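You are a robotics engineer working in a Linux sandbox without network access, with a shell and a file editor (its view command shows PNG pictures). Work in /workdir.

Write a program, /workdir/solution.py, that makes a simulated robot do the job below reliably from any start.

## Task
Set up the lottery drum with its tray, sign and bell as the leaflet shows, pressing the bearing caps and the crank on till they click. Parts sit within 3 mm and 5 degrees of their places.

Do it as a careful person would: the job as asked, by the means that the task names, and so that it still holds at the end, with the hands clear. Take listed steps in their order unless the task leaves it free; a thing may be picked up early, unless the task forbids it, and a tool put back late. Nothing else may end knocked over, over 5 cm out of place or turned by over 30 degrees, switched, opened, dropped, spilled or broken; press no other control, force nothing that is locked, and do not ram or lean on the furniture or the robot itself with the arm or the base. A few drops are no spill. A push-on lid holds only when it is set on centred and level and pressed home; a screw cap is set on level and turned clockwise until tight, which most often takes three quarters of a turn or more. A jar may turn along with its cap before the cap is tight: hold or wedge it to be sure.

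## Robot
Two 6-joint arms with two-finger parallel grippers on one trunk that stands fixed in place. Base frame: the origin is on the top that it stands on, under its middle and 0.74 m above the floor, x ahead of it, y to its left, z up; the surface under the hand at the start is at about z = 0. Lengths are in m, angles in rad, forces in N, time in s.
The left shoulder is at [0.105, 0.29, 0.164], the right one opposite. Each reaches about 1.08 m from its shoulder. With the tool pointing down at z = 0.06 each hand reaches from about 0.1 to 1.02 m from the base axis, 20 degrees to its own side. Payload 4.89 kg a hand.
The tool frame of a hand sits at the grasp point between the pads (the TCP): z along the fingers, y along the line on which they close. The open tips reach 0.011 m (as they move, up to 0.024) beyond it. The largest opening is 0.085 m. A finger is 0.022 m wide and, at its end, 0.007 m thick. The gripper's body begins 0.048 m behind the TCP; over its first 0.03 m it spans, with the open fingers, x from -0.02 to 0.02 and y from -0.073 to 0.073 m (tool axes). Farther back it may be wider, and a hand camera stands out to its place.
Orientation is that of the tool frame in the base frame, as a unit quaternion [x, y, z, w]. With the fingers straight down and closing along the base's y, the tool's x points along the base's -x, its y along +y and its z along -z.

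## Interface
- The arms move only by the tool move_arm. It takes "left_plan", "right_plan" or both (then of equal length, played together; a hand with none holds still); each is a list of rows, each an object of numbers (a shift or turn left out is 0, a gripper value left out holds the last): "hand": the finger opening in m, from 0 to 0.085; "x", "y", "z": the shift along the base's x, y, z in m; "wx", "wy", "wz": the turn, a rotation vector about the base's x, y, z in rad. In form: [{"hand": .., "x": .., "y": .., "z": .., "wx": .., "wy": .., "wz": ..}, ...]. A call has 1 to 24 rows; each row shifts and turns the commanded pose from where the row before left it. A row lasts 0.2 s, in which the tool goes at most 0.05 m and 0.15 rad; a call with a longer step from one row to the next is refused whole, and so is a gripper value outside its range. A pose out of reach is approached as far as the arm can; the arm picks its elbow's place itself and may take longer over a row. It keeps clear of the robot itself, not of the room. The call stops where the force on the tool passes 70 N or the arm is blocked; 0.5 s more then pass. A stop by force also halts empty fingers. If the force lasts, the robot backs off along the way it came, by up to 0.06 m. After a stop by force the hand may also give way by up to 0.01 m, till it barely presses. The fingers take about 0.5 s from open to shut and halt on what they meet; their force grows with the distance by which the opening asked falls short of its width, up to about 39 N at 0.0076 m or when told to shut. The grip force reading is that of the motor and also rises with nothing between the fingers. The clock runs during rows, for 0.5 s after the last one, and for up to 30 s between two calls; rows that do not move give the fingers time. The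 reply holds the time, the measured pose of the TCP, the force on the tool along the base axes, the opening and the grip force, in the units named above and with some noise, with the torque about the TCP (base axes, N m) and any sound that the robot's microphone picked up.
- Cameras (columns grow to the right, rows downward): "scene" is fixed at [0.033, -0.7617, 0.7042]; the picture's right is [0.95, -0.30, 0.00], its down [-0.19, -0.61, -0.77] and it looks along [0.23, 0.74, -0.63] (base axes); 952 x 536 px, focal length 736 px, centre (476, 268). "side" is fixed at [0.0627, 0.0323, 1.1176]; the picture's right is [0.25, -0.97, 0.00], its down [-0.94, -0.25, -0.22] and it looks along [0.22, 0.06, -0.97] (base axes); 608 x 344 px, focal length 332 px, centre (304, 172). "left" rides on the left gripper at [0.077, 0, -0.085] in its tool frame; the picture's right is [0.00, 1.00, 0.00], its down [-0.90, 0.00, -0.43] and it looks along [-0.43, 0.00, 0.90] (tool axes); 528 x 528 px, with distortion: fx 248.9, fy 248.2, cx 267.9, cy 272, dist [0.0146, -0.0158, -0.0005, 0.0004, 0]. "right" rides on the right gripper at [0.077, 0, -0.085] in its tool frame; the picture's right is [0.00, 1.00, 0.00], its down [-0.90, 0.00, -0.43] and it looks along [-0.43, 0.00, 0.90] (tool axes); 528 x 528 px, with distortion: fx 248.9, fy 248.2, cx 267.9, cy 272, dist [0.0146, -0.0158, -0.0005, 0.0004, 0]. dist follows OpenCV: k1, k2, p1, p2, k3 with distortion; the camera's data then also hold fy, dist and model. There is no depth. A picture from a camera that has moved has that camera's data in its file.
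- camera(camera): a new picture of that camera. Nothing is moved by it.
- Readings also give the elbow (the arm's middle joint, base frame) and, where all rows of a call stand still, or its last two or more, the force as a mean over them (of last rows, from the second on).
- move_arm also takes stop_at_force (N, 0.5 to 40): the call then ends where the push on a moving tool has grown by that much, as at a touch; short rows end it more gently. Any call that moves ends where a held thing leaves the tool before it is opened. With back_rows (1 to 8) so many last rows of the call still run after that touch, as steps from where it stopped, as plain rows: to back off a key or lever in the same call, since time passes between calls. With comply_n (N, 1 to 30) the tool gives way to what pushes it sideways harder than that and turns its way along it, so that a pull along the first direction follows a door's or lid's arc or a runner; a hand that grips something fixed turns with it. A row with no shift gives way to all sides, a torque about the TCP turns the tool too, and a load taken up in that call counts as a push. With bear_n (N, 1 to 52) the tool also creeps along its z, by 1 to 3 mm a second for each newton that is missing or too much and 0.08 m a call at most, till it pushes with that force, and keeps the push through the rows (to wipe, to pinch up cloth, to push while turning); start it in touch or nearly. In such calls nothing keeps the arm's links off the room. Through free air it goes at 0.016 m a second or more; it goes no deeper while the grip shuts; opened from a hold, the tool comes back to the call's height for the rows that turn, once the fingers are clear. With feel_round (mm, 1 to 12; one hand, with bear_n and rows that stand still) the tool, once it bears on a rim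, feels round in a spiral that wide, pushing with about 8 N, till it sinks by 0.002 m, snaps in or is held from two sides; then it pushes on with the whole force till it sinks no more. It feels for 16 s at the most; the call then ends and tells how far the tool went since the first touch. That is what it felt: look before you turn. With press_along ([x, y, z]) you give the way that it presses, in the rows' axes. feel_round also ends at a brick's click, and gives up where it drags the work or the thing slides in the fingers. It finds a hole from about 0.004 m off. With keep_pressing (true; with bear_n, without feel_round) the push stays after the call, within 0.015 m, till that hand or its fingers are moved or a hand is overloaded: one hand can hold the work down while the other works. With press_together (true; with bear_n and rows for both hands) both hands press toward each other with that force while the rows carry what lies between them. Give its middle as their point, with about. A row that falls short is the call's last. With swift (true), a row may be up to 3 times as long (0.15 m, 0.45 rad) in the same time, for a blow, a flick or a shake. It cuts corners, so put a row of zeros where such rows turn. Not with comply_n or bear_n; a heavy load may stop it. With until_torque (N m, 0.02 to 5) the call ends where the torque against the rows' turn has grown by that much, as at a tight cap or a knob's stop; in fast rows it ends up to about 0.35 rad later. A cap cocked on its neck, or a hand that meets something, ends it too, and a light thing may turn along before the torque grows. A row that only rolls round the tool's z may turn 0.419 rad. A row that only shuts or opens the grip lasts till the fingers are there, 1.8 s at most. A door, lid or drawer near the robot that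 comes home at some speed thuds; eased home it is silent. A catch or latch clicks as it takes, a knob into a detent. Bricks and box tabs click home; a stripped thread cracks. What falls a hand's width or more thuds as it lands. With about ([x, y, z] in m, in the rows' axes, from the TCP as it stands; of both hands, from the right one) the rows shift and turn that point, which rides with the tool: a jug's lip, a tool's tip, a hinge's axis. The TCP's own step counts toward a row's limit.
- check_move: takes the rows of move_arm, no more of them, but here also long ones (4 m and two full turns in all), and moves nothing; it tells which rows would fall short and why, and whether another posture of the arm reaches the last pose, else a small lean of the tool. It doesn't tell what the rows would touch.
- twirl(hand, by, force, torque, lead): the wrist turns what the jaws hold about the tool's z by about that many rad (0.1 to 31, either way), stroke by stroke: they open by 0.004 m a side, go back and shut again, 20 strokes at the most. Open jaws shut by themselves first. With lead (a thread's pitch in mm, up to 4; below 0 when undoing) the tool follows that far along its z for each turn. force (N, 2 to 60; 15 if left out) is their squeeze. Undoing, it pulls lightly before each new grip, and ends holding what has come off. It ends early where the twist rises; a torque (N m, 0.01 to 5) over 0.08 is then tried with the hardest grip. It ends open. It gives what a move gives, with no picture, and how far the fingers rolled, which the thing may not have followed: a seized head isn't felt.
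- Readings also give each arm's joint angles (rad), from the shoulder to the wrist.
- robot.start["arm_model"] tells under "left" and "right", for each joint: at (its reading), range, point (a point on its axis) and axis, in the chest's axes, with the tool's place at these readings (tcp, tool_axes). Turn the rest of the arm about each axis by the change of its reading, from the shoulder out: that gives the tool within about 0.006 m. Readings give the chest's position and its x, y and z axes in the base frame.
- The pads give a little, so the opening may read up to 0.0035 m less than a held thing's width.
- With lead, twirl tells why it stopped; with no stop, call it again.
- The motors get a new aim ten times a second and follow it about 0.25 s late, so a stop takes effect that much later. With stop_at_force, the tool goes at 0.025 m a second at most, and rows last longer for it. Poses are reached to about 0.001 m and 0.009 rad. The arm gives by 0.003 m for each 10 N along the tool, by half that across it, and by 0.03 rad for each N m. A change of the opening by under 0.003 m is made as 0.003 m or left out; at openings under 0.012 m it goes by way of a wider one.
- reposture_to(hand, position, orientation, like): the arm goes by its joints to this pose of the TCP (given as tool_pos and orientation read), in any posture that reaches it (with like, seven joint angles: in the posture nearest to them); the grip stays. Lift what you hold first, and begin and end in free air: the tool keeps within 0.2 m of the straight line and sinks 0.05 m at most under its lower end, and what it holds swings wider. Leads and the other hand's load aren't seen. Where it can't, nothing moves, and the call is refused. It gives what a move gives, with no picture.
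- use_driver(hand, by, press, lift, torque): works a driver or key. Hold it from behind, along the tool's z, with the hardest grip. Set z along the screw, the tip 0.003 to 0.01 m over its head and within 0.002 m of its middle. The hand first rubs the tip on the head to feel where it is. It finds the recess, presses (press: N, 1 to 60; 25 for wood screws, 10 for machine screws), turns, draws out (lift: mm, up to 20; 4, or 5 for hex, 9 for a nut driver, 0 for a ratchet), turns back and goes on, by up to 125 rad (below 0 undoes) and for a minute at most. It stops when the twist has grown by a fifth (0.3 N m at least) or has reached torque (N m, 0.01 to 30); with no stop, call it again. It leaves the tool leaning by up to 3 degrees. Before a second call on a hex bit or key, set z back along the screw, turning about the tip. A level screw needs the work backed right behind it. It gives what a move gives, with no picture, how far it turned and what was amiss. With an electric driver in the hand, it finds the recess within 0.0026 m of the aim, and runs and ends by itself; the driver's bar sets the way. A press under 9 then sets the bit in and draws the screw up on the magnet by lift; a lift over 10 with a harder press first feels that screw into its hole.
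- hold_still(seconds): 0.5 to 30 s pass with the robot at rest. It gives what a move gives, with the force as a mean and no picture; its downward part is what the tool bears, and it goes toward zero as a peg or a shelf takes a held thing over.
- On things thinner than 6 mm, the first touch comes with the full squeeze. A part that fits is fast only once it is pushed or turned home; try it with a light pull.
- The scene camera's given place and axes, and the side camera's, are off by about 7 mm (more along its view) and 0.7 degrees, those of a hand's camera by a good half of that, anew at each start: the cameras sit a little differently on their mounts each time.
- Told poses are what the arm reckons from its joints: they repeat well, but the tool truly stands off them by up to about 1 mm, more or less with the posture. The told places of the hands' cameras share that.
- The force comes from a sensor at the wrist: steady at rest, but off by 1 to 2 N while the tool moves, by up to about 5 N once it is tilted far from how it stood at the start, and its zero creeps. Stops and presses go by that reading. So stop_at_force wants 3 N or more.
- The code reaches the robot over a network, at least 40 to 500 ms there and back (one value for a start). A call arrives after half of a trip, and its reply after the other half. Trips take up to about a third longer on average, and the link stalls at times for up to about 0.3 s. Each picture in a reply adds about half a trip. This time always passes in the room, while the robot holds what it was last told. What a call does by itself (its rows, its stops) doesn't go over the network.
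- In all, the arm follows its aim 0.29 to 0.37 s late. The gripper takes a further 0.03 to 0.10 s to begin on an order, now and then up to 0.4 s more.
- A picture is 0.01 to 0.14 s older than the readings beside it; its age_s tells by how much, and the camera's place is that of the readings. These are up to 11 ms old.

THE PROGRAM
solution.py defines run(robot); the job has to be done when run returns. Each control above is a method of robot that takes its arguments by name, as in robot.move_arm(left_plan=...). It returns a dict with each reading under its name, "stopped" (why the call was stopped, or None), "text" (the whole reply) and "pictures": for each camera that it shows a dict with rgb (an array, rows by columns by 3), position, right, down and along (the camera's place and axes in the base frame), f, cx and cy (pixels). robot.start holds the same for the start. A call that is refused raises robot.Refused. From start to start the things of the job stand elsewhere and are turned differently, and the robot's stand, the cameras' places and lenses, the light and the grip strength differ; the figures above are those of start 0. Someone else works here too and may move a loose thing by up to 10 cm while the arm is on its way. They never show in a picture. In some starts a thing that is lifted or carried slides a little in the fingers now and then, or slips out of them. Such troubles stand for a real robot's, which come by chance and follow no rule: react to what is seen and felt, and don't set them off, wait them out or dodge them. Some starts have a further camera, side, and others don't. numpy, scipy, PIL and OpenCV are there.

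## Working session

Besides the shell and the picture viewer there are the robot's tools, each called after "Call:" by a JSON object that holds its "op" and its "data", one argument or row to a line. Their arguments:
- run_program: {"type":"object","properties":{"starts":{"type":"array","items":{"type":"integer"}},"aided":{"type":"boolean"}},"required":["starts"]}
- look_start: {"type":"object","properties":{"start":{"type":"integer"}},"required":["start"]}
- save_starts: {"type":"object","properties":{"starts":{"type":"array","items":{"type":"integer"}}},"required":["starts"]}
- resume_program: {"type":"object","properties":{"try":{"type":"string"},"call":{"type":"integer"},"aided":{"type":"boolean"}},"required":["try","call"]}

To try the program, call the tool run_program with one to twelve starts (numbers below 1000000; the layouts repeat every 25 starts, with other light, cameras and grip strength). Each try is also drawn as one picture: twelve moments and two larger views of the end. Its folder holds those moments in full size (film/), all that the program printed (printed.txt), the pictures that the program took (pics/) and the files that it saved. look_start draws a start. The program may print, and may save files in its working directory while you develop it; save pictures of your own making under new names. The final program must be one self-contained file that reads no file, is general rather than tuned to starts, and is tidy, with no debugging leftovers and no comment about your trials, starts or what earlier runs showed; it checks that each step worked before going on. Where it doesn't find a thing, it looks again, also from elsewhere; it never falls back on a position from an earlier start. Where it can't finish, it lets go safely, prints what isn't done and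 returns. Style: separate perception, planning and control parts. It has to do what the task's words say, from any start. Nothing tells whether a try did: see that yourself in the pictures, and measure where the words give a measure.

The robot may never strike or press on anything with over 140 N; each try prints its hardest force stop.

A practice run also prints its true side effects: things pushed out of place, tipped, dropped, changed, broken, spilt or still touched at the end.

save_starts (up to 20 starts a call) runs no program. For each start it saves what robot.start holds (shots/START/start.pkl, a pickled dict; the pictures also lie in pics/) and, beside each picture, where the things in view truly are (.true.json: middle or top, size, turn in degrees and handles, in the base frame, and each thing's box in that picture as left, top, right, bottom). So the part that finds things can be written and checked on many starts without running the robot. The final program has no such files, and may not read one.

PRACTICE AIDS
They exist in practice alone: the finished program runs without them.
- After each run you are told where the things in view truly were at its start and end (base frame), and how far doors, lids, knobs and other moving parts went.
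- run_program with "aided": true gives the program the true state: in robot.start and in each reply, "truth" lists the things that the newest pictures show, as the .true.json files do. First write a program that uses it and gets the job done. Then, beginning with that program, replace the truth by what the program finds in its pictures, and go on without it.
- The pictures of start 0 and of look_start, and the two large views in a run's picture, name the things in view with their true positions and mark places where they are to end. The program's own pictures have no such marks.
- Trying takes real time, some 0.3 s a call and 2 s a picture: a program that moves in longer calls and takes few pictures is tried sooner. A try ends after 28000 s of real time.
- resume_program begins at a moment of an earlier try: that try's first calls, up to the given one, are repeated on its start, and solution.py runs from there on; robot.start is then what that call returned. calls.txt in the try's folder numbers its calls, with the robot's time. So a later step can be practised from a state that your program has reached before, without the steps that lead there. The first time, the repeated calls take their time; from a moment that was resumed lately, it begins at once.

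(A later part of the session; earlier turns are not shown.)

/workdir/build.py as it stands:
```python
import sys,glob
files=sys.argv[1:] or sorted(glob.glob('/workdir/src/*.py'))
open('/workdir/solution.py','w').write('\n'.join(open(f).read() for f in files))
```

```bash
cd /workdir && cat src/f_control.py
```

```text
# =============================================================================
# Control
# =============================================================================

ROW_KEYS = ("x", "y", "z", "wx", "wy", "wz")
MOST_ROWS, LONGEST_ROW, WIDEST_TURN = 24, 0.045, 0.14
GIVE = 0.15 * MM  # for each newton across the tool; along it the arm gives twice as much


class Trouble(Exception):
    """A step has not gone as it should."""


class Misfit(Trouble):
    """A held part will not go into its place, so it may lie askew in the fingers."""


class Arms:
    """Moves the arms and keeps their readings and the poses that they were last told."""

    def __init__(self, robot):
        self.robot = robot
        self.reading = robot.start
        self.aim = {hand: self.pose(hand) for hand in HANDS}
        self.clicks = 0

    def pose(self, hand):
        rotation = Rotation.from_quat(self.reading[hand + "_orientation"]).as_matrix()
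        return frame(rotation, self.reading[hand + "_tool_pos"])

    def joints(self, hand):
        exact = joints_for(hand, self.pose(hand))
        told = np.delete(self.reading[hand + "_joint angles"], 2)
        return exact if exact is not None and np.abs(exact - told).max() < 0.05 else told

    def force(self, hand):
        return np.array(self.reading[hand + "_wrist_force"])

    def opening(self, hand):
        return float(np.clip(self.reading[hand + "_width"], 0, WIDEST))

    def picture(self, hand):
        return self.robot.camera(camera=hand)["pictures"][hand]

    def _rows(self, hand, poses):
        steps = [np.r_[b[:3, 3] - a[:3, 3], rotation_between(a, b)] for a, b in zip([self.aim[hand]] + poses, poses)]
        return [dict(zip(ROW_KEYS, map(float, step))) for step in steps]

    def short_of(self, hand, poses):
        """The first pose on a way that the robot says it would not get to, or None."""
        picked = [poses[k] for k in np.unique(np.linspace(0, len(poses) - 1, MOST_ROWS).astype(int))]
        try:
            answer = self.robot.check_move(**{hand + "_plan": self._rows(hand, picked)})
        except self.robot.Refused:
            return None
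        row = re.search(r"row (\d+)", answer.get(hand + " hand would fall short", ""))
        return picked[int(row.group(1)) - 1] if row else None

    def play(self, plans, opening=None, **options):
        """Takes each hand through its list of poses, a row for each.  Tells why it stopped early, if it did."""
        rows = {hand: self._rows(hand, poses) for hand, poses in plans.items()}
        for hand in rows:
            if opening is not None:
                rows[hand][0]["hand"] = float(opening)
        for start in range(0, max(map(len, rows.values())), MOST_ROWS):
            call = {hand + "_plan": rows[hand][start:start + MOST_ROWS] for hand in rows}
            try:
                self.reading = self.robot.move_arm(**call, **options)
            except self.robot.Refused as refusal:
                self.aim.update({hand: self.pose(hand) for hand in plans})
                raise Trouble(f"a move was refused ({refusal})") from None
            self.clicks += bool(re.search("snap|click", str(self.reading.get("heard"))))
            if self.reading["stopped"]:
                self.aim.update({hand: self.pose(hand) for hand in plans})
                if "left the tool" in self.reading["stopped"]:
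                    raise Trouble("the hand lost its hold")
                return self.reading["stopped"]
        self.aim.update({hand: poses[-1] for hand, poses in plans.items()})
        return None

    def follow(self, hand, poses, rooms, opening=None):
        """Goes along a planned way, the slower the less room there is."""
        picked, last = [], self.aim[hand]
        for index, pose in enumerate(poses):
            if index + 1 < len(poses):
                distance, angle = gap(last, poses[index + 1])
                share = np.clip(rooms[max(0, index - 2):index + 5].min() / FAR, 0.3, 1.0)
                if distance < share * LONGEST_ROW and angle < share * WIDEST_TURN:
                    continue
            picked += rows_to(last, pose, LONGEST_ROW)
            last = pose
        self._arrive(hand, self.play({hand: picked}, opening))

    def straight(self, hand, target, step=0.02, opening=None):
        """Goes straight to a pose through free air."""
        self._arrive(hand, self.play({hand: rows_to(self.aim[hand], target, step)}, opening))

    def _arrive(self, hand, stopped):
        distance, angle = gap(self.aim[hand], self.pose(hand))
        if distance > 1.5 * MM or angle > 0.7 * DEG:
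            self.aim[hand] = self.pose(hand)
        if stopped or distance > 6 * MM or angle > 3 * DEG:
            raise Trouble(f"the {hand} hand did not get there ({stopped or 'it fell short'})")

    def feel(self, hand, target, force, step=0.004):
        """Goes straight toward a pose until it is pushed back with a force.  Tells whether it was."""
        return bool(self.play({hand: rows_to(self.aim[hand], target, step)}, stop_at_force=force))

    def set_fingers(self, hand, opening):
        self.play({hand: [self.aim[hand]] * 2}, opening)

    def rest(self, hand):
        self.play({hand: [self.aim[hand]] * 2})

    def settle(self, hand, target, point=(0, 0, 0)):
        """Nudges the hand until a point that it carries reads where a pose of the tool would have it."""
        for _ in range(3):
            pose = self.pose(hand)
            miss = np.linalg.norm(place(target, point) - place(pose, point))
            if miss < 0.3 * MM and gap(target, pose)[1] < 0.3 * DEG:
                return
            if self.play({hand: [target @ inverse(pose) @ self.aim[hand]] * 2}):
                raise Trouble(f"the {hand} hand was stopped")

    def nudge(self, ways, rows=1):
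        """Shifts hands from wherever the robot is holding them, also against a push."""
        self.play({hand: [shift(*way * (row + 1) / rows) @ self.aim[hand] for row in range(rows)]
                   for hand, way in ways.items()})
        self.aim.update({hand: self.pose(hand) for hand in ways})

    def bear(self, hand, way, force):
        """Pushes along a way with a force."""
        self.play({hand: [self.aim[hand]] * 5}, bear_n=float(force), press_along=list(map(float, way)))
        self.aim[hand] = self.pose(hand)

    def creep(self, hand, step, zero, stand):
        """Shifts a hand by a step and gives way to what pushes it sideways, while the other hand keeps to its stand."""
        way, push = unit(step), self.force(hand) - zero
        lag = stand[:3, 3] - self.pose(OTHER[hand])[:3, 3]
        self.nudge({hand: step + GIVE * (push - way * (push @ way)), OTHER[hand]: way * (lag @ way)})

    def unload(self, zeros):
        """Lets hands give way until their forces read about as they did in free air."""
        for _ in range(4):
            pushes = {hand: self.force(hand) - zero for hand, zero in zeros.items()}
            if max(map(np.linalg.norm, pushes.values())) < 3:
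                return
            alongs = {hand: self.pose(hand)[:3, 2] for hand in zeros}
            self.nudge({hand: GIVE * (push + alongs[hand] * (push @ alongs[hand])) for hand, push in pushes.items()}, 2)


def rows_to(start, end, step):
    distance, angle = gap(start, end)
    count = max(1, int(np.ceil(max(distance / step, angle / min(WIDEST_TURN, 5 * step)))))
    way, spin = end[:3, 3] - start[:3, 3], rotation_between(start, end)
    return [shift(*way * share) @ turn(spin * share, start[:3, 3]) @ start for share in np.arange(1, count + 1) / count]


# A held part: its pose in the tool's frame now and when it was gripped, and where it is meant to go.
Load = namedtuple("Load", "shape pose gripped name grasp target")
CRUISE = 0.21  # hands and loads travel above all parts


class Pilot:
    """Takes the hands and their loads from place to place on planned ways, and takes their pictures."""

    def __init__(self, arms, scene):
        self.arms, self.scene = arms, scene
        self.loads = dict.fromkeys(HANDS)
        self.mounts = {hand: np.eye(4) for hand in HANDS}
        self.shunned = {hand: [] for hand in HANDS}  # postures that the robot has refused
        self.mishaps = {hand: [] for hand in HANDS}  # poses of the tool at which work has gone wrong
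        self.early_pans = {}  # how far each arm may pan until it is known where the tall things stand
        self.leeway = 0.0

    def obstacles(self, *left_out):
        leaflet = self.scene.poses.get("leaflet")
        fixed = [] if leaflet is None else [(NEXT_PLACE, leaflet @ shift(y=-self.leeway)), (NEXT_STAND, leaflet)]
        return self.scene.bodies(*left_out) + fixed + [(MAST, SAME)]

    def space(self, hand, *left_out, alone=False, beside=None):
        """A hand's space without some things, with the other arm as it stands, in another posture, or away."""
        arms, other = self.arms, OTHER[hand]
        posture = arms.joints(other) if beside is None else beside
        arm = (None, WIDEST, None) if alone else (posture, arms.opening(other), self.loads[other])
        pans = free_pans(hand, arms.joints(hand)[0], self.obstacles())
        pans = np.clip(pans, *self.early_pans.get(hand, pans))
        return Space(hand, self.scene.walls, self.obstacles(*left_out), *arm, pans,
                     self.shunned[hand], self.mishaps[hand])

    def spaces(self, *left_out):
        return {hand: self.space(hand, *left_out, alone=True) for hand in HANDS}

    def view(self, camera, picture=None):
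        bodies = [(MAST, SAME)] + [(gripper(self.arms.opening(hand)), self.arms.pose(hand)) for hand in HANDS]
        balls = np.vstack([forward(hand, self.arms.joints(hand))[1][0] for hand in HANDS]), np.tile(BALL_RADII, 2)
        tool, mount = (self.arms.pose(camera), self.mounts[camera]) if camera in HANDS else (None, SAME)
        return View(picture or self.arms.picture(camera), tool, mount, bodies, balls, self.carried())

    def carried(self):
        return [(load.shape, self.arms.pose(hand) @ load.pose) for hand, load in self.loads.items() if load]

    def cruise(self, hand):
        """The height of the tool at which what hangs under it passes over everything."""
        load = self.loads[hand]
        if "leaflet" not in self.scene.poses:
            return 0.42
        return CRUISE + (place(load.pose, load.shape.corners)[:, 2].max() if load else 0.02)

    def route(self, hand, joints, opening, beside=None):
        space = self.space(hand, beside=beside)
        return plan_route(space, self.arms.joints(hand), joints, opening, self.loads[hand], self.cruise(hand))

    def go_over(self, hand, goal, opening=None):
        """Takes a hand to a pose or to joint angles; where these are low, only as far as the top of the way down."""
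        joints = goal if np.ndim(goal) == 1 else joints_for(hand, goal)
        width = max(self.arms.opening(hand), opening or 0)
        if opening is not None and self.space(hand).clearance(self.arms.joints(hand), width) > TRAVEL_MARGIN:
            width = opening
        for _ in range(4 if joints is not None else 0):
            route = self.route(hand, joints, width)
            if route is None:
                break
            poses, rooms = route
            barred = self.arms.short_of(hand, poses)
            if barred is None:
                aside = np.linalg.norm(poses[:, :2, 3] - poses[-1, :2, 3], axis=1) > 0.1 * MM
                heights = poses[:, 2, 3]
                sinking = np.append(np.diff(heights) < 0, True) & ~aside & (heights < self.cruise(hand) + 5 * MM)
                top = min(np.flatnonzero(~sinking).max(initial=-1) + 2, len(poses))
                roomy = np.argmax(rooms[:top] > 8 * MM) if width > self.arms.opening(hand) + MM else 0
                if roomy:
                    self.arms.follow(hand, poses[:roomy + 1], rooms[:roomy + 1])
                return self.arms.follow(hand, poses[roomy:top], rooms[roomy:top], opening)
            self.shun(hand, barred)
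        raise Trouble(f"there is no free way for the {hand} hand")

    def come_down(self, hand, goal):
        """Lowers a hand to a pose under it, ready to stop at a touch."""
        if gap(self.arms.aim[hand], goal)[0] < MM:
            return
        start = self.arms.aim[hand]
        if self.space(hand).room_along(between(start, goal), self.arms.opening(hand), self.loads[hand]) < -MM:
            raise Trouble(f"the way down is not free for the {hand} hand")
        if self.arms.feel(hand, goal, 8, 0.005):
            self.arms.straight(hand, start, 0.01)
            raise Trouble(f"the {hand} hand was stopped on its way down")

    def go(self, hand, goal, opening=None):
        self.go_over(hand, goal, opening)
        if np.ndim(goal) == 2:
            self.come_down(hand, goal)

    def shun(self, hand, pose):
        joints = joints_for(hand, pose)
        if joints is not None:
            self.shunned[hand].append(joints)

    def park(self, hand, work=()):
        """Takes an arm to where it leaves the other room, also for going to some postures.  Tells whether it did."""
        arms, other, now = self.arms, OTHER[hand], self.arms.joints(hand)
        options, work = parks(self.space(hand)), np.vstack([arms.joints(other), *work])
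        options = sorted(options, key=lambda option: np.abs(option - now) @ JOINT_LEVERS + max(option[0] - 0.45, 0))
        options = [now] * bool(arms.pose(hand)[2, 3] > 0.4) + options
        for postures in [np.vstack([work, sweep(work[0], work[-1])])] + [work] * 3:
            posture, room = plan_park(other, options, postures, WIDEST)
            if room < (-0.01 if postures is work else TRAVEL_MARGIN):
                continue
            options = [option for option in options if option is not posture]
            if self.route(other, work[-1], 0.0, posture) is not None:
                with contextlib.suppress(Trouble):
                    if posture is not now:
                        self.go(hand, posture)
                    return room > 4 * MM
        return False

    def make_way(self, hand, *tools):
        """Parks the other arm so that this hand can get to some poses; this one goes first if it is in the way."""
        other, space = OTHER[hand], self.space(hand, alone=True)
        work = sorted(work_of(hand, *tools), key=lambda joints: space.clearance(joints, 0.0, self.loads[hand])[0])
        if not self.park(other, work) and work:
            wanted, _ = plan_park(hand, parks(self.space(other, alone=True)), work, WIDEST)
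            self.park(hand, [] if wanted is None else [wanted])
            self.park(other, work)

    @contextlib.contextmanager
    def working_at(self, hand, tool):
        """Makes way for work at a pose, and keeps the pose in mind if the work goes wrong."""
        try:
            yield self.make_way(hand, tool)
        except Trouble:
            self.mishaps[hand].append(tool)
            raise

    def go_to_best(self, hands, poses, costs, opening=None, margin=0.6 * TRAVEL_MARGIN):
        """Takes one of some hands to the best of some poses that it can get to.  Gives that hand and pose."""
        spaces, widths = self.spaces(), {hand: max(self.arms.opening(hand), opening or 0) for hand in hands}
        options = [(cost + 0.3 * (self.arms.pose(hand)[2, 3] > 0.4), hand, pose) for hand in hands for cost, pose in
                   rank_poses(spaces[hand], poses, costs, self.arms.joints(hand), widths[hand],
                              self.loads[hand], margin)]
        free = ((hand, pose) for _, hand, pose in sorted(options, key=first)
                if room_left(spaces, hand, work_of(hand, pose), widths[hand]) > margin)
        for hand, pose in itertools.islice(free, 4):
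            with contextlib.suppress(Trouble):
                self.make_way(hand, pose)
                self.go(hand, pose, opening)
                return hand, pose
        raise Trouble("no hand can get there")
```

```bash
cd /workdir && cat src/g_lookout.py
```

```text
# Likeness from which a thing counts as found without a closer look, after one, for want of a better,
# and as worth a look.
SURE, CONFIRMED, FAIR, LIKELY = 0.62, 0.5, 0.45, 0.36
WIDE_LOOK, SEARCH_LOOK, NEAR_LOOK = 0.36, 0.28, 0.17
# Seen from the leaflet: the part of the table on which the kit lies, and the spots at which to look for it.
KIT_AREA, KIT_EDGE, TABLE_FRONT, TABLE_BACK = Area(shift(-0.29, 0.035), (0.33, 0.5)), -0.43, -0.7, 0.08
SPOTS = ((-0.26, -0.22), (-0.26, 0.28), (-0.48, 0.14), (-0.12, 0.33),
         (-0.42, 0.42), (-0.48, -0.18), (-0.3, 0.03), (-0.1, -0.3))


class Lookout:
    """Finds the things with the hands' cameras and keeps the scene up to date."""

    def __init__(self, pilot):
        self.pilot, self.arms, self.scene = pilot, pilot.arms, pilot.scene
        self.hatch_known = False
        self.uncalibrated = list(HANDS)
        self.missed = set()

    def kit_area(self):
        return KIT_AREA._replace(middle=self.scene.poses["leaflet"] @ KIT_AREA.middle)

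    def spots(self):
        return [place(self.scene.poses["leaflet"], (x, y, 0.02)) for x, y in SPOTS]

    def look_at(self, point, height, left_out=(), earlier=(), side=None):
        """A new view of a point from a height, from a given side or from another one than some earlier views."""
        bodies = self.scene.bodies(*left_out) + [(MAST, SAME), (ARM_FEET, SAME)]
        hands = [hand for hand in HANDS if not self.pilot.loads[hand]]
        poses, costs = looks_at(point, height, bodies, [view.eye for view in earlier], side)
        hand, _ = self.pilot.go_to_best(hands, poses, costs, WIDEST)
        return self.pilot.view(hand)

    def survey(self):
        """Finds the leaflet, the walls and all things of the kit, and calibrates the cameras on the base."""
        arms, pilot, scene = self.arms, self.pilot, self.scene
        pictures = arms.robot.start["pictures"]
        overviews = [pilot.view(camera, picture) for camera, picture in pictures.items() if camera not in HANDS]
        views = [pilot.view(hand, pictures.get(hand)) for hand in HANDS]
        arms.nudge({hand: (0.45 - arms.aim[hand][2, 3]) * Z for hand in HANDS}, 8)
        views += [pilot.view(hand) for hand in HANDS]
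        pilot.early_pans = {hand: self._safe_pans(hand, overviews + views) for hand in HANDS}
        views += self._find_leaflet()
        scene.walls = walls_around(scene.poses["leaflet"], views)
        views += [self.look_at(spot, WIDE_LOOK) for spot in self.spots()[:2]]
        self.find("base", views, sure=CONFIRMED)
        views += self.calibrate(views)
        for name in ("rack", "drum", "bell", "tray", "crank", "cap 1", "cap 2"):
            with contextlib.suppress(Trouble):
                self.find(name, views)
            if name == "bell":
                pilot.early_pans.clear()

    def _safe_pans(self, hand, views):
        """The pans that take a shoulder no farther over the table, nor up to anything that may be the bell."""
        pan, around = self.arms.joints(hand)[0], Area(mirrored(hand, shift(*ARM_FOOT)), (0.18, 0.18))
        bells = [(BELL, shift(*spot)) for spot in golden_spots(views, around)]
        low, high = free_pans(hand, pan, [(MAST, SAME)] + bells)
        return max(low, min(pan, 0) - 0.03), high

    def _find_leaflet(self):
        views = []
        for hand, (y, tilt) in itertools.product(HANDS[::-1], ((-0.14, 20), (-0.02, 20), (-0.25, 30), (0.08, 30))):
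            poses = [mirrored(hand, shift(x, y + aside, 0.42) @ turn(-tilt * DEG * Y) @ DOWN)
                     for x in (0.36, 0.33) for aside in (0, -0.05, -0.1)]
            free = rank_poses(self.pilot.space(hand), poses, 0.1 * np.arange(6), self.arms.joints(hand), WIDEST)
            with contextlib.suppress(Trouble):
                if free:
                    self.pilot.go(hand, min(free, key=first)[1])
                    views.append(self.pilot.view(hand))
                    score, pose = search_leaflet(views)
                    if score > 0.45:
                        self.scene.add("leaflet", pose)
                        return views
        raise Trouble("the leaflet is not to be seen")

    def calibrate(self, earlier=()):
        """Calibrates the hands' cameras that still need it and can get over the base.  Gives the views taken."""
        views = []
        for hand in sorted(self.uncalibrated, key=lambda hand: self.arms.pose(hand)[2, 3]):
            with contextlib.suppress(Trouble):
                views += self._calibrate(hand, [view for view in earlier if view.mount is self.pilot.mounts[hand]])
                self.uncalibrated.remove(hand)
        return views

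    def _calibrate(self, hand, earlier):
        """Corrects where a hand's camera sits, from its earlier views of the base and three with the wrist rolled."""
        base, views = self.scene.poses["base"], []
        poses = [shift(*base[:2, 3] + (x, y), 0.27) @ DOWN
                 for x in (-0.04, 0, 0.04, 0.08, 0.12) for y in (-0.04, 0, 0.04)]
        self.pilot.go_to_best([hand], poses, [5 * np.linalg.norm(pose[:2, 3] - base[:2, 3]) for pose in poses])
        posture = self.arms.joints(hand)
        for roll in (-1.9, 0.0, 1.9) if posture[5] < 0 else (1.9, 0.0, -1.9):
            with contextlib.suppress(Trouble):
                self.pilot.go(hand, np.r_[posture[:5], roll])
            views.append(self.pilot.view(hand))
        earlier, others = best_views(earlier, BASE, base[:3, 3], 3), self.scene.bodies("base")
        self.scene.move("base", fit(BASE, base, earlier + views, others, reaches=(10, 6, 3, 2.5), calibrate=True))
        return views

    def _sought(self, name):
        """The shape to look for under a name, and the things that may hide it."""
        scene = self.scene
        shape = scene.whole(name) if name in scene.poses else FULL_RACK if name == "rack" else kind_of(name).shape
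        return shape, self.scene.bodies(*scene.group(name)) + [(MAST, SAME), (ARM_FEET, SAME)]

    def _may_have_fallen(self, name):
        return name in STEPS and (name in self.scene.poses or name in self.missed)

    def _weighed(self, name, found, views):
        """Some likely poses of a thing, best first, with their likeness lowered by how odd each would be."""
        scene, (shape, others), weighed = self.scene, self._sought(name), []
        for score, pose in found:
            x, y, _ = place(inverse(scene.poses["leaflet"]) @ pose, shape.centre)
            if TABLE_FRONT < x < TABLE_BACK and (y > KIT_EDGE or name in scene.poses):
                toppled = pose[2, :3] @ scene.poses.get(name, pose)[2, :3] < 0.9
                odds = credit(shape, pose, views, others) * (1 - 0.2 * (y < KIT_EDGE)) * (1 - 0.04 * toppled)
                weighed.append((score * odds, pose))
        return sorted(weighed, key=first, reverse=True)

    def _search(self, name, views, area):
        """Likely poses of a thing, with all that sits on it, in an area."""
        (shape, others), kind, fallen = self._sought(name), kind_of(name), self._may_have_fallen(name)
        rests = headings(kind.rests if fallen else kind.rests[:1], kind.twins if shape is kind.shape else [SAME])
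        found = search(shape, rests, views, area, others, *[self.scene.floor] * fallen)
        for niche in self.scene.niches(name) if fallen else []:
            found.append(judged(shape, niche, best_views(views, shape, place(niche, shape.centre), 4), others, SEATED))
        return self._weighed(name, found, views)

    def _closer(self, name, pose):
        """Looks at a likely pose from several sides.  Gives the best pose's likeness, that pose and the views."""
        (shape, others), fallen = self._sought(name), self._may_have_fallen(name)
        point, views = place(pose, shape.centre), []
        for _ in range(2 + fallen):
            views.append(self.look_at(point, NEAR_LOOK + 0.1 * (shape.radius > 0.08), self.scene.group(name), views))
        found = self._search(name, views, Area(shift(*point[:2]), (0.03 + shape.radius,) * 2))
        more = [polish(shape, pose, views, others)]
        if fallen:
            more += [(score - 0.04, tumbled) for score, tumbled in search_tumbled(shape, views, point, others)]
        score, pose = max(found + self._weighed(name, more, views), key=first, default=(0.0, pose))
        return score, self._right_way_up(name, pose, views) if fallen and score > LIKELY else pose, views

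    def _right_way_up(self, name, pose, views):
        """A hollow part has the same outline when upside down: gives the pose in which its closed end looks plain."""
        shape, others = self._sought(name)
        if shape not in CLOSED_ENDS:
            return pose
        end, options = CLOSED_ENDS[shape], []
        for option in (pose, pose @ turn(np.pi * Y, shape.centre)):
            side = option[:3, :3] @ end.normal
            if side[2] > -0.3 and not hollowness(end, option, views, others):
                with contextlib.suppress(Trouble):
                    views.append(self.look_at(place(pose, shape.centre), NEAR_LOOK, [name], side=side))
            options.append((min(hollowness(end, option, views, others), default=0.41 - 0.27 * abs(side[2])), option))
        return min(options, key=first)[1]

    def _leads(self, name, views):
        """Looks for a thing where it was last and then all over the table, and gives its likely poses one by one.

        A part that leans on something looks little like one that lies flat, so after each round come some faint leads.
        """
        scene, shape, fallen, followed = self.scene, kind_of(name).shape, self._may_have_fallen(name), []
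        rounds = [[None], self.spots()[2:]] if views else [self.spots()]
        if name in scene.poses:
            last = place(scene.poses[name], shape.centre) * (1, 1, 0) + 0.02 * Z
            rounds = [[last, last], sorted(self.spots(), key=lambda spot: np.linalg.norm(spot - last))]

        def fresh(found, least):
            for score, pose in sorted(found, key=first, reverse=True):
                point = place(pose, shape.centre)
                if score > least and all(np.linalg.norm(point - old) > max(0.025, 0.8 * shape.radius * fallen)
                                         or score > faint + 0.2 for faint, old in followed):
                    followed.append((score, point))
                    yield score, pose

        leads = []
        for spots in rounds:
            for spot in spots:
                with contextlib.suppress(Trouble):
                    if spot is not None:
                        views.append(self.look_at(spot, SEARCH_LOOK, scene.group(name), views[-2:]))
                    area = self.kit_area() if spot is None else Area(shift(*spot[:2]), (0.2, 0.2))
                    found = self._search(name, views, area)
                    yield from itertools.islice(fresh(found, LIKELY), 4 - 2 * fallen)
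                    leads += found
            yield from itertools.islice(fresh(leads, 0.06 if fallen else LIKELY), 2 + len(spots) // 2)

    def find(self, name, views=None, sure=SURE):
        """Follows the leads to a thing until the pictures confirm one; failing that, takes the best if it is fair."""
        views, best = [] if views is None else views, (FAIR, None)
        plainness = 0.1 * name.startswith("cap")  # many things look a little like a cap
        for score, pose in self._leads(name, views):
            with contextlib.suppress(Trouble):
                if score < sure + plainness:
                    score, pose, close = self._closer(name, pose)
                    views += close
                best = max(best, (score, pose), key=first)
            if best[0] > CONFIRMED + 1.5 * plainness + 0.03 * self._may_have_fallen(name):
                break
        if best[1] is None:
            self.missed.add(name)
            raise Trouble(f"the {name} is not to be found")
        self._enter(name, best[1])

    def _enter(self, name, pose):
        scene = self.scene
        seated = self._may_have_fallen(name) and scene.sits(name, pose)
        if name == "drum":
            self.hatch_known = not self._may_have_fallen(name)
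        if name in scene.poses:
            scene.move(name, pose)
        elif name == "rack":
            for part, seat in RACK_PLACES.items():
                scene.add(part, pose @ seat, "rack")
        scene.add(name, pose, ("drum" if name == "crank" else "base") if seated else None)
        scene.doubtful.discard(name)
        if seated:
            scene.centre(name)

    def clear_doubts(self):
        """Finds again what was not where it had been."""
        scene = self.scene
        for name in [name for name in ("base", "rack", *STEPS) if name in scene.doubtful and name in scene.poses]:
            if scene.holders[name]:
                self.find("rack" if scene.holders[name] == "rack" else "base")
                if self.shows(name, self.views_of(name, 2)) > LIKELY:
                    scene.doubtful.discard(name)
                    continue
            self.find(name, sure=1.0)

    def views_of(self, name, count):
        shape, pose, views = kind_of(name).shape, self.scene.poses[name], []
        top = place(pose, shape.corners)[:, 2].max()
        for _ in range(count):
            views.append(self.look_at(place(pose, shape.centre), max(top + 0.08, NEAR_LOOK),
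                                      self.scene.group(name), views))
        return views

    def shows(self, name, views):
        """How well some views show a thing at the place where it is taken to be.  The sign may lean in its slot."""
        poses = [self.scene.poses[name] @ turn(lean * DEG * X) for lean in ((0, -3, 3) if name == "sign" else (0,))]
        return max(judged(kind_of(name).shape, pose, views, self.scene.bodies(name), SEATED)[0] for pose in poses)

    def confirm(self, name, views):
        """Makes sure that a part sits in its place; where some views leave a doubt, by two close ones."""
        if self.shows(name, views) < CONFIRMED and self.shows(name, self.views_of(name, 2)) < LIKELY:
            self.scene.doubtful.add(name)
            raise Trouble(f"the {name} is not to be seen in its place")

    def measure(self, name, views):
        """Takes a thing's exact pose from close views."""
        shape, others = kind_of(name).shape, self.scene.bodies(name)
        score, pose = judged(shape, self.scene.poses[name], views, others, LYING, (7, 4, 2.5))
        for way in (X, -X, Y, -Y) if score < SURE else ():
            better, shifted = judged(shape, shift(*9 * MM * way) @ pose, views, others, LYING, (13, 7, 4, 2.5))
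            if better > score + 0.05:
                score, pose = better, shifted
        if score < LIKELY:
            self.scene.doubtful.add(name)
            raise Trouble(f"the {name} is not where it was")
        self.scene.move(name, pose)

    def review(self, view):
        """Checks the loose things in a view, and follows up those that have been moved."""
        scene, moved = self.scene, []
        for name in [name for name, holder in scene.holders.items() if holder is None and name != "leaflet"]:
            shape, pose, others = kind_of(name).shape, scene.poses[name], self.scene.bodies(name)
            if likeness(shape, pose, [view], others)[1] < 0.3 or self.shows(name, [view]) > LIKELY:
                continue
            for score, found in self._search(name, [view], Area(shift(*pose[:2, 3]), (0.13, 0.13)))[:1]:
                distance = np.linalg.norm(place(found, shape.centre) - place(pose, shape.centre))
                if score > CONFIRMED + 0.1 and distance > 4 * MM:
                    scene.move(name, found)
                    moved.append(name)
                    if found[2, :3] @ pose[2, :3] < 0.9:
                        scene.doubtful.add(name)
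        if moved:
            raise Trouble(f"the {' and the '.join(moved)} had been moved")

    def drum_roll(self, span):
        """Looks how far the mounted drum is turned from where the leaflet shows it.  An unseen hatch is below."""
        scene, views = self.scene, self.views_of("drum", 2)
        self.measure("base", views)
        others = self.scene.bodies(*scene.group("drum"))
        pose = scene.seat("drum") @ turn(scene.roll_of("drum") * X)
        score, pose = search_roll(scene.whole("drum"), pose, views, others, span)
        if score < LIKELY:
            raise Trouble("the drum is not to be seen on its posts")
        if not self.hatch_known and "crank" not in scene.group("drum"):
            contrasts, faces = hatch_contrasts(pose, views), pose @ DRUM_FACES
            self.hatch_known = contrasts.max() > 0.08
            pose = faces[np.argmax(contrasts if self.hatch_known else -faces[:, 2, 2])]
        scene.move("drum", pose)
        scene.centre("drum")
        return scene.roll_of("drum")
```

```bash
cd /workdir && python build.py && python tmp/lint.py; wc -l solution.py; md5sum solution.py; head -5 tmp/rdev.py; (timeout 500 python tmp/t102.py cap tray > tmp/o1.txt 2>&1 &) ; timeout 500 python tmp/t102.py drum sign crank; sleep 5; cat tmp/o1.txt
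```

```text
lines 2840 long []
unused globals set()
unused methods set()
unused attrs set()
unused local anyhow {'hand', 'tool', 'target'}
unused local goes_on {'hand', 'tool'}
[]
2840 solution.py
79d6f31bd4b3317c071b3c276a7da47f  solution.py
exec(open('/workdir/tmp/pdev.py').read())
for f in 'e_planning f_control g_lookout h_fitter i_job'.split(): exec(compile(open(f'/workdir/src/{f}.py').read(),f,'exec'))
import os
def rundir(r,s=None): return glob.glob('/workdir/runs/%03d_start%s'%(r,'*' if s is None else s))[0]
class Run:
drum 51 rms 0.58 bad 0 25s
   (23, 132, 768) sign true 6.9 got 3.5
   (23, 132, 771) sign true 6.8 got 3.0
   (23, 135, 845) sign true 3.4 got 0.0
   (31, 21, 672) sign true 4.7 got 0.0
   (31, 21, 675) sign true 10.6 got 4.5
sign 54 rms 1.42 bad 5 16s
crank 43 rms 0.69 bad 0 17s
   (30, 14, 529) cap 2 true 7.7 got 12.5
cap 102 rms 1.00 bad 1 23s
tray 40 rms 0.48 bad 0 18s
```

```bash
cd /workdir && cp solution.py solution_v3.py && md5sum solution.py
```

```text
79d6f31bd4b3317c071b3c276a7da47f  solution.py
```

Call:
{"op": "run_program", "data": {
  "starts": [48,54,55,56,58,60,61,175,176,177,178,182]
}}

```text
start 48: the program ran to its end; ended at 953 s after 516 calls; force stops 0; side effects: none; picture: runs/042_start48/film.png
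truly, at the start (base frame, m): lottery drum base middle [0.313, -0.012, 0.016], turned -96.0 degrees; drum post middle [0.372, 0.265, 0.074], turned 20.0 degrees; drum post middle [0.391, 0.214, 0.074], turned 20.0 degrees; lottery drum middle [0.36, -0.231, 0.069], turned 88.0 degrees; ball tray middle [0.163, 0.266, 0.01], turned -163.0 degrees; hand bell middle [0.12, -0.156, 0.048], turned 90.0 degrees; prize sign middle [0.353, 0.317, 0.06], turned 20.0 degrees; bearing cap middle [0.221, 0.197, 0.011], turned -144.0 degrees; bearing cap middle [0.122, 0.193, 0.011], turned 48.0 degrees; drum crank middle [0.233, -0.243, 0.011], turned -168.0 degrees; post rack middle [0.372, 0.265, 0.012], turned -70.0 degrees; lottery drum leaflet middle [0.562, -0.096, 0.133], turned -87.0 degrees
truly, at the end (base frame, m): lottery drum base middle [0.313, -0.012, 0.016], turned -96.0 degrees; drum post middle [0.344, -0.055, 0.072], turned -6.0 degrees; drum post middle [0.352, 0.023, 0.072], turned -6.0 degrees; lottery drum middle [0.347, -0.025, 0.117], turned 169.0 degrees; ball tray middle [0.239, -0.004, 0.027], turned -96.0 degrees; hand bell middle [0.254, 0.08, 0.07], turned 78.0 degrees; prize sign middle [0.362, 0.071, 0.058], turned -96.0 degrees; bearing cap middle [0.352, 0.024, 0.139], turned -6.0 degrees; bearing cap middle [0.344, -0.055, 0.139], turned -6.0 degrees; drum crank middle [0.34, -0.095, 0.094], turned 0.0 degrees
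cap 1: it is not between the fingers.
The lottery drum is set up.

start 54: the program ran to its end; ended at 892 s after 503 calls; force stops 0; side effects: none; picture: runs/042_start54/film.png
truly, at the start (base frame, m): lottery drum base middle [0.374, -0.001, 0.016], turned -77.0 degrees; drum post middle [0.276, 0.271, 0.074], turned 41.0 degrees; drum post middle [0.312, 0.229, 0.074], turned 41.0 degrees; lottery drum middle [0.435, -0.234, 0.069], turned 106.0 degrees; ball tray middle [0.094, 0.039, 0.01], turned 93.0 degrees; hand bell middle [0.236, -0.356, 0.048], turned -141.0 degrees; prize sign middle [0.24, 0.313, 0.06], turned 41.0 degrees; bearing cap middle [0.063, 0.156, 0.011], turned 77.0 degrees; bearing cap middle [0.228, -0.052, 0.011], turned -16.0 degrees; drum crank middle [0.198, -0.197, 0.011], turned 175.0 degrees; lottery drum leaflet middle [0.611, 0.039, 0.133], turned -83.0 degrees; post rack middle [0.276, 0.271, 0.012], turned -49.0 degrees
truly, at the end (base frame, m): lottery drum base middle [0.374, -0.001, 0.016], turned -77.0 degrees; drum post middle [0.418, -0.031, 0.072], turned 13.0 degrees; drum post middle [0.399, 0.045, 0.072], turned 13.0 degrees; lottery drum middle [0.41, -0.003, 0.117], turned 14.0 degrees; ball tray middle [0.303, -0.018, 0.027], turned 103.0 degrees; hand bell middle [0.288, 0.066, 0.07], turned -107.0 degrees; prize sign middle [0.393, 0.094, 0.058], turned 104.0 degrees; bearing cap middle [0.399, 0.045, 0.139], turned -167.0 degrees; bearing cap middle [0.418, -0.031, 0.139], turned 13.0 degrees; drum crank middle [0.427, -0.072, 0.094], turned 20.0 degrees
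The lottery drum is set up.

start 55: the program ran to its end; ended at 922 s after 523 calls; force stops 0; side effects: none; picture: runs/042_start55/film.png
truly, at the start (base frame, m): lottery drum base middle [0.403, 0.223, 0.016], turned -97.0 degrees; drum post middle [0.51, 0.446, 0.074], turned -4.0 degrees; drum post middle [0.506, 0.391, 0.074], turned -4.0 degrees; lottery drum middle [0.383, -0.019, 0.069], turned 67.0 degrees; ball tray middle [0.503, 0.624, 0.01], turned 14.0 degrees; hand bell middle [0.123, 0.05, 0.048], turned 38.0 degrees; prize sign middle [0.514, 0.501, 0.06], turned -4.0 degrees; bearing cap middle [0.383, 0.49, 0.011], turned -111.0 degrees; bearing cap middle [0.269, 0.389, 0.011], turned -68.0 degrees; drum crank middle [0.185, 0.172, 0.011], turned -161.0 degrees; lottery drum leaflet middle [0.637, 0.197, 0.133], turned -98.0 degrees
truly, at the end (base frame, m): lottery drum base middle [0.403, 0.223, 0.016], turned -97.0 degrees; drum post middle [0.433, 0.18, 0.072], turned -6.0 degrees; drum post middle [0.442, 0.258, 0.072], turned -7.0 degrees; lottery drum middle [0.437, 0.21, 0.117], turned 169.0 degrees; ball tray middle [0.329, 0.231, 0.027], turned 83.0 degrees; hand bell middle [0.344, 0.316, 0.07], turned 41.0 degrees; prize sign middle [0.455, 0.306, 0.058], turned 83.0 degrees; bearing cap middle [0.442, 0.259, 0.139], turned -7.0 degrees; bearing cap middle [0.433, 0.18, 0.139], turned 174.0 degrees; drum crank middle [0.429, 0.139, 0.094], turned -2.0 degrees
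The lottery drum is set up.

start 56: the program ran to its end; ended at 869 s after 499 calls; force stops 0; side effects: none; picture: runs/042_start56/film.png
truly, at the start (base frame, m): lottery drum base middle [0.252, -0.02, 0.016], turned -168.0 degrees; drum post middle [0.422, 0.237, 0.074], turned 0.0 degrees; drum post middle [0.423, 0.182, 0.074], turned 0.0 degrees; lottery drum middle [0.43, -0.29, 0.069], turned 69.0 degrees; ball tray middle [0.239, 0.207, 0.01], turned -46.0 degrees; hand bell middle [0.215, -0.327, 0.048], turned -111.0 degrees; prize sign middle [0.422, 0.292, 0.06], turned 0.0 degrees; bearing cap middle [0.554, 0.305, 0.011], turned 91.0 degrees; bearing cap middle [0.327, 0.205, 0.011], turned -97.0 degrees; drum crank middle [0.219, -0.233, 0.011], turned -158.0 degrees; lottery drum leaflet middle [0.595, 0.001, 0.133], turned -91.0 degrees; post rack middle [0.422, 0.237, 0.012], turned -90.0 degrees
truly, at the end (base frame, m): lottery drum base middle [0.252, -0.02, 0.016], turned -168.0 degrees; drum post middle [0.221, -0.063, 0.072], turned -78.0 degrees; drum post middle [0.297, -0.046, 0.072], turned -78.0 degrees; lottery drum middle [0.25, -0.056, 0.117], turned -78.0 degrees; ball tray middle [0.237, 0.052, 0.027], turned 12.0 degrees; hand bell middle [0.321, 0.064, 0.07], turned -139.0 degrees; prize sign middle [0.346, -0.041, 0.058], turned -168.0 degrees; bearing cap middle [0.297, -0.046, 0.139], turned -78.0 degrees; bearing cap middle [0.221, -0.063, 0.139], turned 102.0 degrees; drum crank middle [0.181, -0.071, 0.094], turned -77.0 degrees
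cap 2: the cap 2 is not where it was.
The lottery drum is set up.

start 58: the program ran to its end; ended at 2489 s after 1370 calls; force stops 0; side effects: none; picture: runs/042_start58/film.png
truly, at the start (base frame, m): lottery drum base middle [0.284, 0.067, 0.016], turned -159.0 degrees; drum post middle [0.401, 0.326, 0.074], turned 15.0 degrees; drum post middle [0.415, 0.273, 0.074], turned 15.0 degrees; lottery drum middle [0.45, -0.141, 0.069], turned 102.0 degrees; ball tray middle [0.211, 0.327, 0.01], turned -80.0 degrees; hand bell middle [0.299, -0.226, 0.048], turned 45.0 degrees; prize sign middle [0.387, 0.38, 0.06], turned 15.0 degrees; bearing cap middle [0.385, 0.537, 0.011], turned 29.0 degrees; bearing cap middle [0.196, 0.248, 0.011], turned -128.0 degrees; drum crank middle [0.318, -0.131, 0.011], turned -169.0 degrees; lottery drum leaflet middle [0.611, 0.101, 0.133], turned -82.0 degrees; post rack middle [0.401, 0.326, 0.012], turned -75.0 degrees
truly, at the end (base frame, m): lottery drum base middle [0.283, 0.067, 0.016], turned -159.0 degrees; drum post middle [0.26, 0.02, 0.072], turned -69.0 degrees; drum post middle [0.332, 0.049, 0.072], turned -69.0 degrees; lottery drum middle [0.288, 0.032, 0.117], turned 109.0 degrees; ball tray middle [0.257, 0.136, 0.027], turned -159.0 degrees; hand bell middle [0.337, 0.162, 0.07], turned 68.0 degrees; prize sign middle [0.38, 0.062, 0.058], turned -159.0 degrees; bearing cap middle [0.332, 0.049, 0.139], turned 110.0 degrees; bearing cap middle [0.26, 0.02, 0.139], turned -69.0 degrees; drum crank middle [0.222, 0.006, 0.094], turned 110.0 degrees
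post 1: it did not go into its seat.
post 2: it did not go into its seat.
cap 1: the bell had been moved.
cap 2: it did not go into its seat.
crank: the bell had been moved.
sign: the bell had been moved.
bell: the bell had been moved.
The lottery drum is set up.

start 60: the program ran to its end; ended at 1085 s after 556 calls; force stops 0; side effects: none; picture: runs/042_start60/film.png
truly, at the start (base frame, m): lottery drum base middle [0.3, -0.004, 0.016], turned -13.0 degrees; drum post middle [0.361, 0.297, 0.074], turned 3.0 degrees; drum post middle [0.365, 0.242, 0.074], turned 3.0 degrees; lottery drum middle [0.411, -0.271, 0.069], turned 110.0 degrees; ball tray middle [0.15, 0.181, 0.01], turned -93.0 degrees; hand bell middle [0.103, -0.228, 0.048], turned 62.0 degrees; prize sign middle [0.358, 0.352, 0.06], turned 3.0 degrees; bearing cap middle [0.058, 0.12, 0.011], turned -55.0 degrees; bearing cap middle [0.25, 0.346, 0.011], turned 162.0 degrees; drum crank middle [0.212, -0.24, 0.011], turned 163.0 degrees; post rack middle [0.361, 0.297, 0.012], turned -87.0 degrees; lottery drum leaflet middle [0.578, -0.029, 0.133], turned -83.0 degrees; stand shelf middle [0.454, -0.527, 0.021], turned -82.0 degrees; stand shelf middle [0.37, -0.539, 0.021], turned -82.0 degrees; shelf rest middle [0.37, -0.539, 0.007], turned -82.0 degrees; stand shelf middle [0.286, -0.55, 0.021], turned -82.0 degrees
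truly, at the end (base frame, m): lottery drum base middle [0.3, -0.004, 0.016], turned -13.0 degrees; drum post middle [0.346, 0.021, 0.072], turned 77.0 degrees; drum post middle [0.27, 0.039, 0.072], turned 77.0 degrees; lottery drum middle [0.317, 0.027, 0.117], turned 84.0 degrees; ball tray middle [0.284, -0.076, 0.027], turned -13.0 degrees; hand bell middle [0.202, -0.051, 0.07], turned 22.0 degrees; prize sign middle [0.224, 0.055, 0.058], turned -13.0 degrees; bearing cap middle [0.346, 0.021, 0.139], turned -103.0 degrees; bearing cap middle [0.27, 0.039, 0.139], turned 77.0 degrees; drum crank middle [0.387, 0.012, 0.094], turned 95.0 degrees
crank: there is no free way for the left hand.
The lottery drum is set up.

start 61: the program ran to its end; ended at 1003 s after 564 calls; force stops 0; side effects: none; picture: runs/042_start61/film.png
truly, at the start (base frame, m): lottery drum base middle [0.33, 0.019, 0.016], turned -179.0 degrees; drum post middle [0.439, 0.311, 0.074], turned 10.0 degrees; drum post middle [0.448, 0.256, 0.074], turned 10.0 degrees; lottery drum middle [0.381, -0.221, 0.069], turned 91.0 degrees; ball tray middle [0.282, 0.227, 0.01], turned 33.0 degrees; hand bell middle [0.211, -0.309, 0.048], turned -23.0 degrees; prize sign middle [0.429, 0.365, 0.06], turned 10.0 degrees; bearing cap middle [0.149, 0.109, 0.011], turned 34.0 degrees; bearing cap middle [0.446, 0.187, 0.011], turned 69.0 degrees; drum crank middle [0.167, -0.146, 0.011], turned -166.0 degrees; lottery drum leaflet middle [0.619, 0.001, 0.133], turned -92.0 degrees; post rack middle [0.439, 0.311, 0.012], turned -80.0 degrees
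truly, at the end (base frame, m): lottery drum base middle [0.33, 0.019, 0.016], turned -179.0 degrees; drum post middle [0.291, -0.016, 0.072], turned 91.0 degrees; drum post middle [0.37, -0.015, 0.072], turned 91.0 degrees; lottery drum middle [0.322, -0.015, 0.117], turned -89.0 degrees; ball tray middle [0.329, 0.094, 0.027], turned 0.0 degrees; hand bell middle [0.415, 0.087, 0.07], turned 18.0 degrees; prize sign middle [0.419, -0.02, 0.058], turned -180.0 degrees; bearing cap middle [0.291, -0.016, 0.139], turned -89.0 degrees; bearing cap middle [0.37, -0.015, 0.139], turned 91.0 degrees; drum crank middle [0.251, -0.015, 0.094], turned 90.0 degrees
tray: the tray is not where it was.
The lottery drum is set up.

start 175: the program ran to its end; ended at 1290 s after 678 calls; force stops 0; side effects: none; picture: runs/042_start175/film.png
truly, at the start (base frame, m): lottery drum base middle [0.409, 0.011, 0.016], turned -82.0 degrees; drum post middle [0.43, 0.295, 0.074], turned 29.0 degrees; drum post middle [0.456, 0.247, 0.074], turned 29.0 degrees; lottery drum middle [0.452, -0.213, 0.069], turned 92.0 degrees; ball tray middle [0.188, -0.053, 0.01], turned 2.0 degrees; hand bell middle [0.348, -0.351, 0.048], turned -112.0 degrees; prize sign middle [0.403, 0.343, 0.06], turned 29.0 degrees; bearing cap middle [0.179, 0.058, 0.011], turned -93.0 degrees; bearing cap middle [0.268, 0.34, 0.011], turned -128.0 degrees; drum crank middle [0.312, -0.241, 0.011], turned -150.0 degrees; lottery drum leaflet middle [0.641, 0.052, 0.133], turned -84.0 degrees; post rack middle [0.43, 0.295, 0.012], turned -61.0 degrees
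truly, at the end (base frame, m): lottery drum base middle [0.409, 0.011, 0.016], turned -82.0 degrees; drum post middle [0.449, -0.023, 0.072], turned 8.0 degrees; drum post middle [0.438, 0.055, 0.072], turned 8.0 degrees; lottery drum middle [0.444, 0.007, 0.117], turned 9.0 degrees; ball tray middle [0.335, 0.0, 0.027], turned -81.0 degrees; hand bell middle [0.328, 0.086, 0.07], turned -86.0 degrees; prize sign middle [0.436, 0.104, 0.058], turned -82.0 degrees; bearing cap middle [0.449, -0.023, 0.139], turned -172.0 degrees; bearing cap middle [0.438, 0.055, 0.139], turned 8.0 degrees; drum crank middle [0.455, -0.063, 0.094], turned 10.0 degrees
cap 2: the hand lost its hold.
The cap 2 slipped out of the left hand.
The lottery drum is set up.

start 176: the program ran to its end; ended at 863 s after 404 calls; force stops 0; side effects: none; picture: runs/042_start176/film.png
truly, at the start (base frame, m): lottery drum base middle [0.339, -0.017, 0.016], turned 87.0 degrees; drum post middle [0.207, 0.212, 0.074], turned 9.0 degrees; drum post middle [0.216, 0.157, 0.074], turned 9.0 degrees; lottery drum middle [0.42, -0.246, 0.069], turned 89.0 degrees; ball tray middle [0.131, -0.025, 0.01], turned -73.0 degrees; hand bell middle [0.482, -0.374, 0.048], turned -161.0 degrees; prize sign middle [0.198, 0.266, 0.06], turned 9.0 degrees; bearing cap middle [0.126, 0.185, 0.011], turned 83.0 degrees; bearing cap middle [0.465, 0.347, 0.011], turned -43.0 degrees; drum crank middle [0.28, -0.254, 0.011], turned -163.0 degrees; lottery drum leaflet middle [0.59, 0.031, 0.133], turned -79.0 degrees; post rack middle [0.207, 0.212, 0.012], turned -81.0 degrees
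truly, at the end (base frame, m): lottery drum base middle [0.339, -0.017, 0.016], turned 87.0 degrees; drum post middle [0.306, 0.024, 0.072], turned -3.0 degrees; drum post middle [0.302, -0.054, 0.072], turned -3.0 degrees; lottery drum middle [0.305, -0.006, 0.117], turned -3.0 degrees; ball tray middle [0.412, -0.02, 0.027], turned -93.0 degrees; hand bell middle [0.482, -0.374, 0.048], turned -161.0 degrees; prize sign middle [0.198, 0.267, 0.06], turned 10.0 degrees; bearing cap middle [0.302, -0.055, 0.139], turned -3.0 degrees; bearing cap middle [0.306, 0.024, 0.139], turned 178.0 degrees; drum crank middle [0.313, -0.254, 0.011], turned 0.0 degrees
crank: there is no free way for the left hand.
crank: there is no free way for the left hand.
crank: there is no free way for the left hand.
crank: there is no free way for the left hand.
crank: there is no free way for the left hand.
crank: there is no free way for the left hand.
crank: there is no free way for the left hand.
crank: there is no free way for the left hand.
Stopped: gave up on the crank.
Not done: crank, sign, bell.

start 177: the program ran to its end; ended at 847 s after 481 calls; force stops 0; side effects: none; picture: runs/042_start177/film.png
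truly, at the start (base frame, m): lottery drum base middle [0.305, 0.073, 0.016], turned -91.0 degrees; drum post middle [0.402, 0.34, 0.074], turned 2.0 degrees; drum post middle [0.404, 0.285, 0.074], turned 2.0 degrees; lottery drum middle [0.458, -0.193, 0.069], turned 109.0 degrees; ball tray middle [0.066, 0.222, 0.01], turned -83.0 degrees; hand bell middle [0.112, -0.193, 0.048], turned 151.0 degrees; prize sign middle [0.4, 0.395, 0.06], turned 2.0 degrees; bearing cap middle [0.194, 0.342, 0.011], turned -29.0 degrees; bearing cap middle [0.299, 0.456, 0.011], turned -152.0 degrees; drum crank middle [0.224, -0.183, 0.011], turned 161.0 degrees; lottery drum leaflet middle [0.623, 0.064, 0.133], turned -80.0 degrees; post rack middle [0.402, 0.34, 0.012], turned -88.0 degrees
truly, at the end (base frame, m): lottery drum base middle [0.305, 0.073, 0.016], turned -91.0 degrees; drum post middle [0.34, 0.034, 0.072], turned -1.0 degrees; drum post middle [0.341, 0.112, 0.072], turned -1.0 degrees; lottery drum middle [0.341, 0.063, 0.117], turned 177.0 degrees; ball tray middle [0.231, 0.073, 0.027], turned -90.0 degrees; hand bell middle [0.238, 0.158, 0.07], turned 156.0 degrees; prize sign middle [0.346, 0.16, 0.058], turned -91.0 degrees; bearing cap middle [0.341, 0.112, 0.139], turned -1.0 degrees; bearing cap middle [0.34, 0.034, 0.139], turned 179.0 degrees; drum crank middle [0.34, -0.009, 0.094], turned 175.0 degrees
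The lottery drum is set up.

start 178: the program ran to its end; ended at 1025 s after 586 calls; force stops 0; side effects: none; picture: runs/042_start178/film.png
truly, at the start (base frame, m): lottery drum base middle [0.241, -0.046, 0.016], turned 176.0 degrees; drum post middle [0.262, 0.197, 0.074], turned 24.0 degrees; drum post middle [0.285, 0.147, 0.074], turned 24.0 degrees; lottery drum middle [0.36, -0.255, 0.069], turned 96.0 degrees; ball tray middle [0.233, 0.409, 0.01], turned 75.0 degrees; hand bell middle [0.192, -0.357, 0.048], turned 100.0 degrees; prize sign middle [0.24, 0.248, 0.06], turned 24.0 degrees; bearing cap middle [0.139, 0.244, 0.011], turned 124.0 degrees; bearing cap middle [0.099, 0.135, 0.011], turned 29.0 degrees; drum crank middle [0.191, -0.238, 0.011], turned -178.0 degrees; lottery drum leaflet middle [0.563, 0.047, 0.133], turned -83.0 degrees; post rack middle [0.262, 0.197, 0.012], turned -66.0 degrees
truly, at the end (base frame, m): lottery drum base middle [0.241, -0.046, 0.016], turned 176.0 degrees; drum post middle [0.199, -0.078, 0.072], turned 86.0 degrees; drum post middle [0.278, -0.084, 0.072], turned 86.0 degrees; lottery drum middle [0.229, -0.081, 0.117], turned 67.0 degrees; ball tray middle [0.246, 0.028, 0.027], turned -5.0 degrees; hand bell middle [0.331, 0.015, 0.07], turned 115.0 degrees; prize sign middle [0.325, -0.092, 0.058], turned -5.0 degrees; bearing cap middle [0.199, -0.078, 0.139], turned 85.0 degrees; bearing cap middle [0.278, -0.084, 0.139], turned -94.0 degrees; drum crank middle [0.158, -0.075, 0.094], turned 64.0 degrees
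The lottery drum is set up.

start 182: the program ran to its end; ended at 1262 s after 700 calls; force stops 0; side effects: none; picture: runs/042_start182/film.png
truly, at the start (base frame, m): lottery drum base middle [0.282, 0.027, 0.016], turned -82.0 degrees; drum post middle [0.355, 0.308, 0.074], turned 16.0 degrees; drum post middle [0.37, 0.255, 0.074], turned 16.0 degrees; lottery drum middle [0.372, -0.179, 0.069], turned 107.0 degrees; ball tray middle [0.172, 0.24, 0.01], turned -153.0 degrees; hand bell middle [0.155, -0.244, 0.048], turned 30.0 degrees; prize sign middle [0.34, 0.361, 0.06], turned 16.0 degrees; bearing cap middle [0.09, 0.023, 0.011], turned -108.0 degrees; bearing cap middle [0.316, 0.484, 0.011], turned 102.0 degrees; drum crank middle [0.239, -0.15, 0.011], turned -171.0 degrees; post rack middle [0.355, 0.308, 0.012], turned -74.0 degrees; stand shelf middle [0.432, -0.472, 0.021], turned -82.0 degrees; lottery drum leaflet middle [0.557, 0.104, 0.133], turned -81.0 degrees
truly, at the end (base frame, m): lottery drum base middle [0.282, 0.027, 0.016], turned -82.0 degrees; drum post middle [0.322, -0.007, 0.072], turned 8.0 degrees; drum post middle [0.311, 0.071, 0.072], turned 8.0 degrees; lottery drum middle [0.317, 0.023, 0.117], turned 8.0 degrees; ball tray middle [0.209, 0.017, 0.027], turned -82.0 degrees; hand bell middle [0.203, 0.101, 0.07], turned 68.0 degrees; prize sign middle [0.312, 0.12, 0.058], turned -82.0 degrees; bearing cap middle [0.322, -0.007, 0.139], turned -172.0 degrees; bearing cap middle [0.311, 0.071, 0.139], turned -172.0 degrees; drum crank middle [0.327, -0.048, 0.094], turned -175.0 degrees
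crank: the hand lost its hold.
The crank slipped out of the right hand.
The lottery drum is set up.
```

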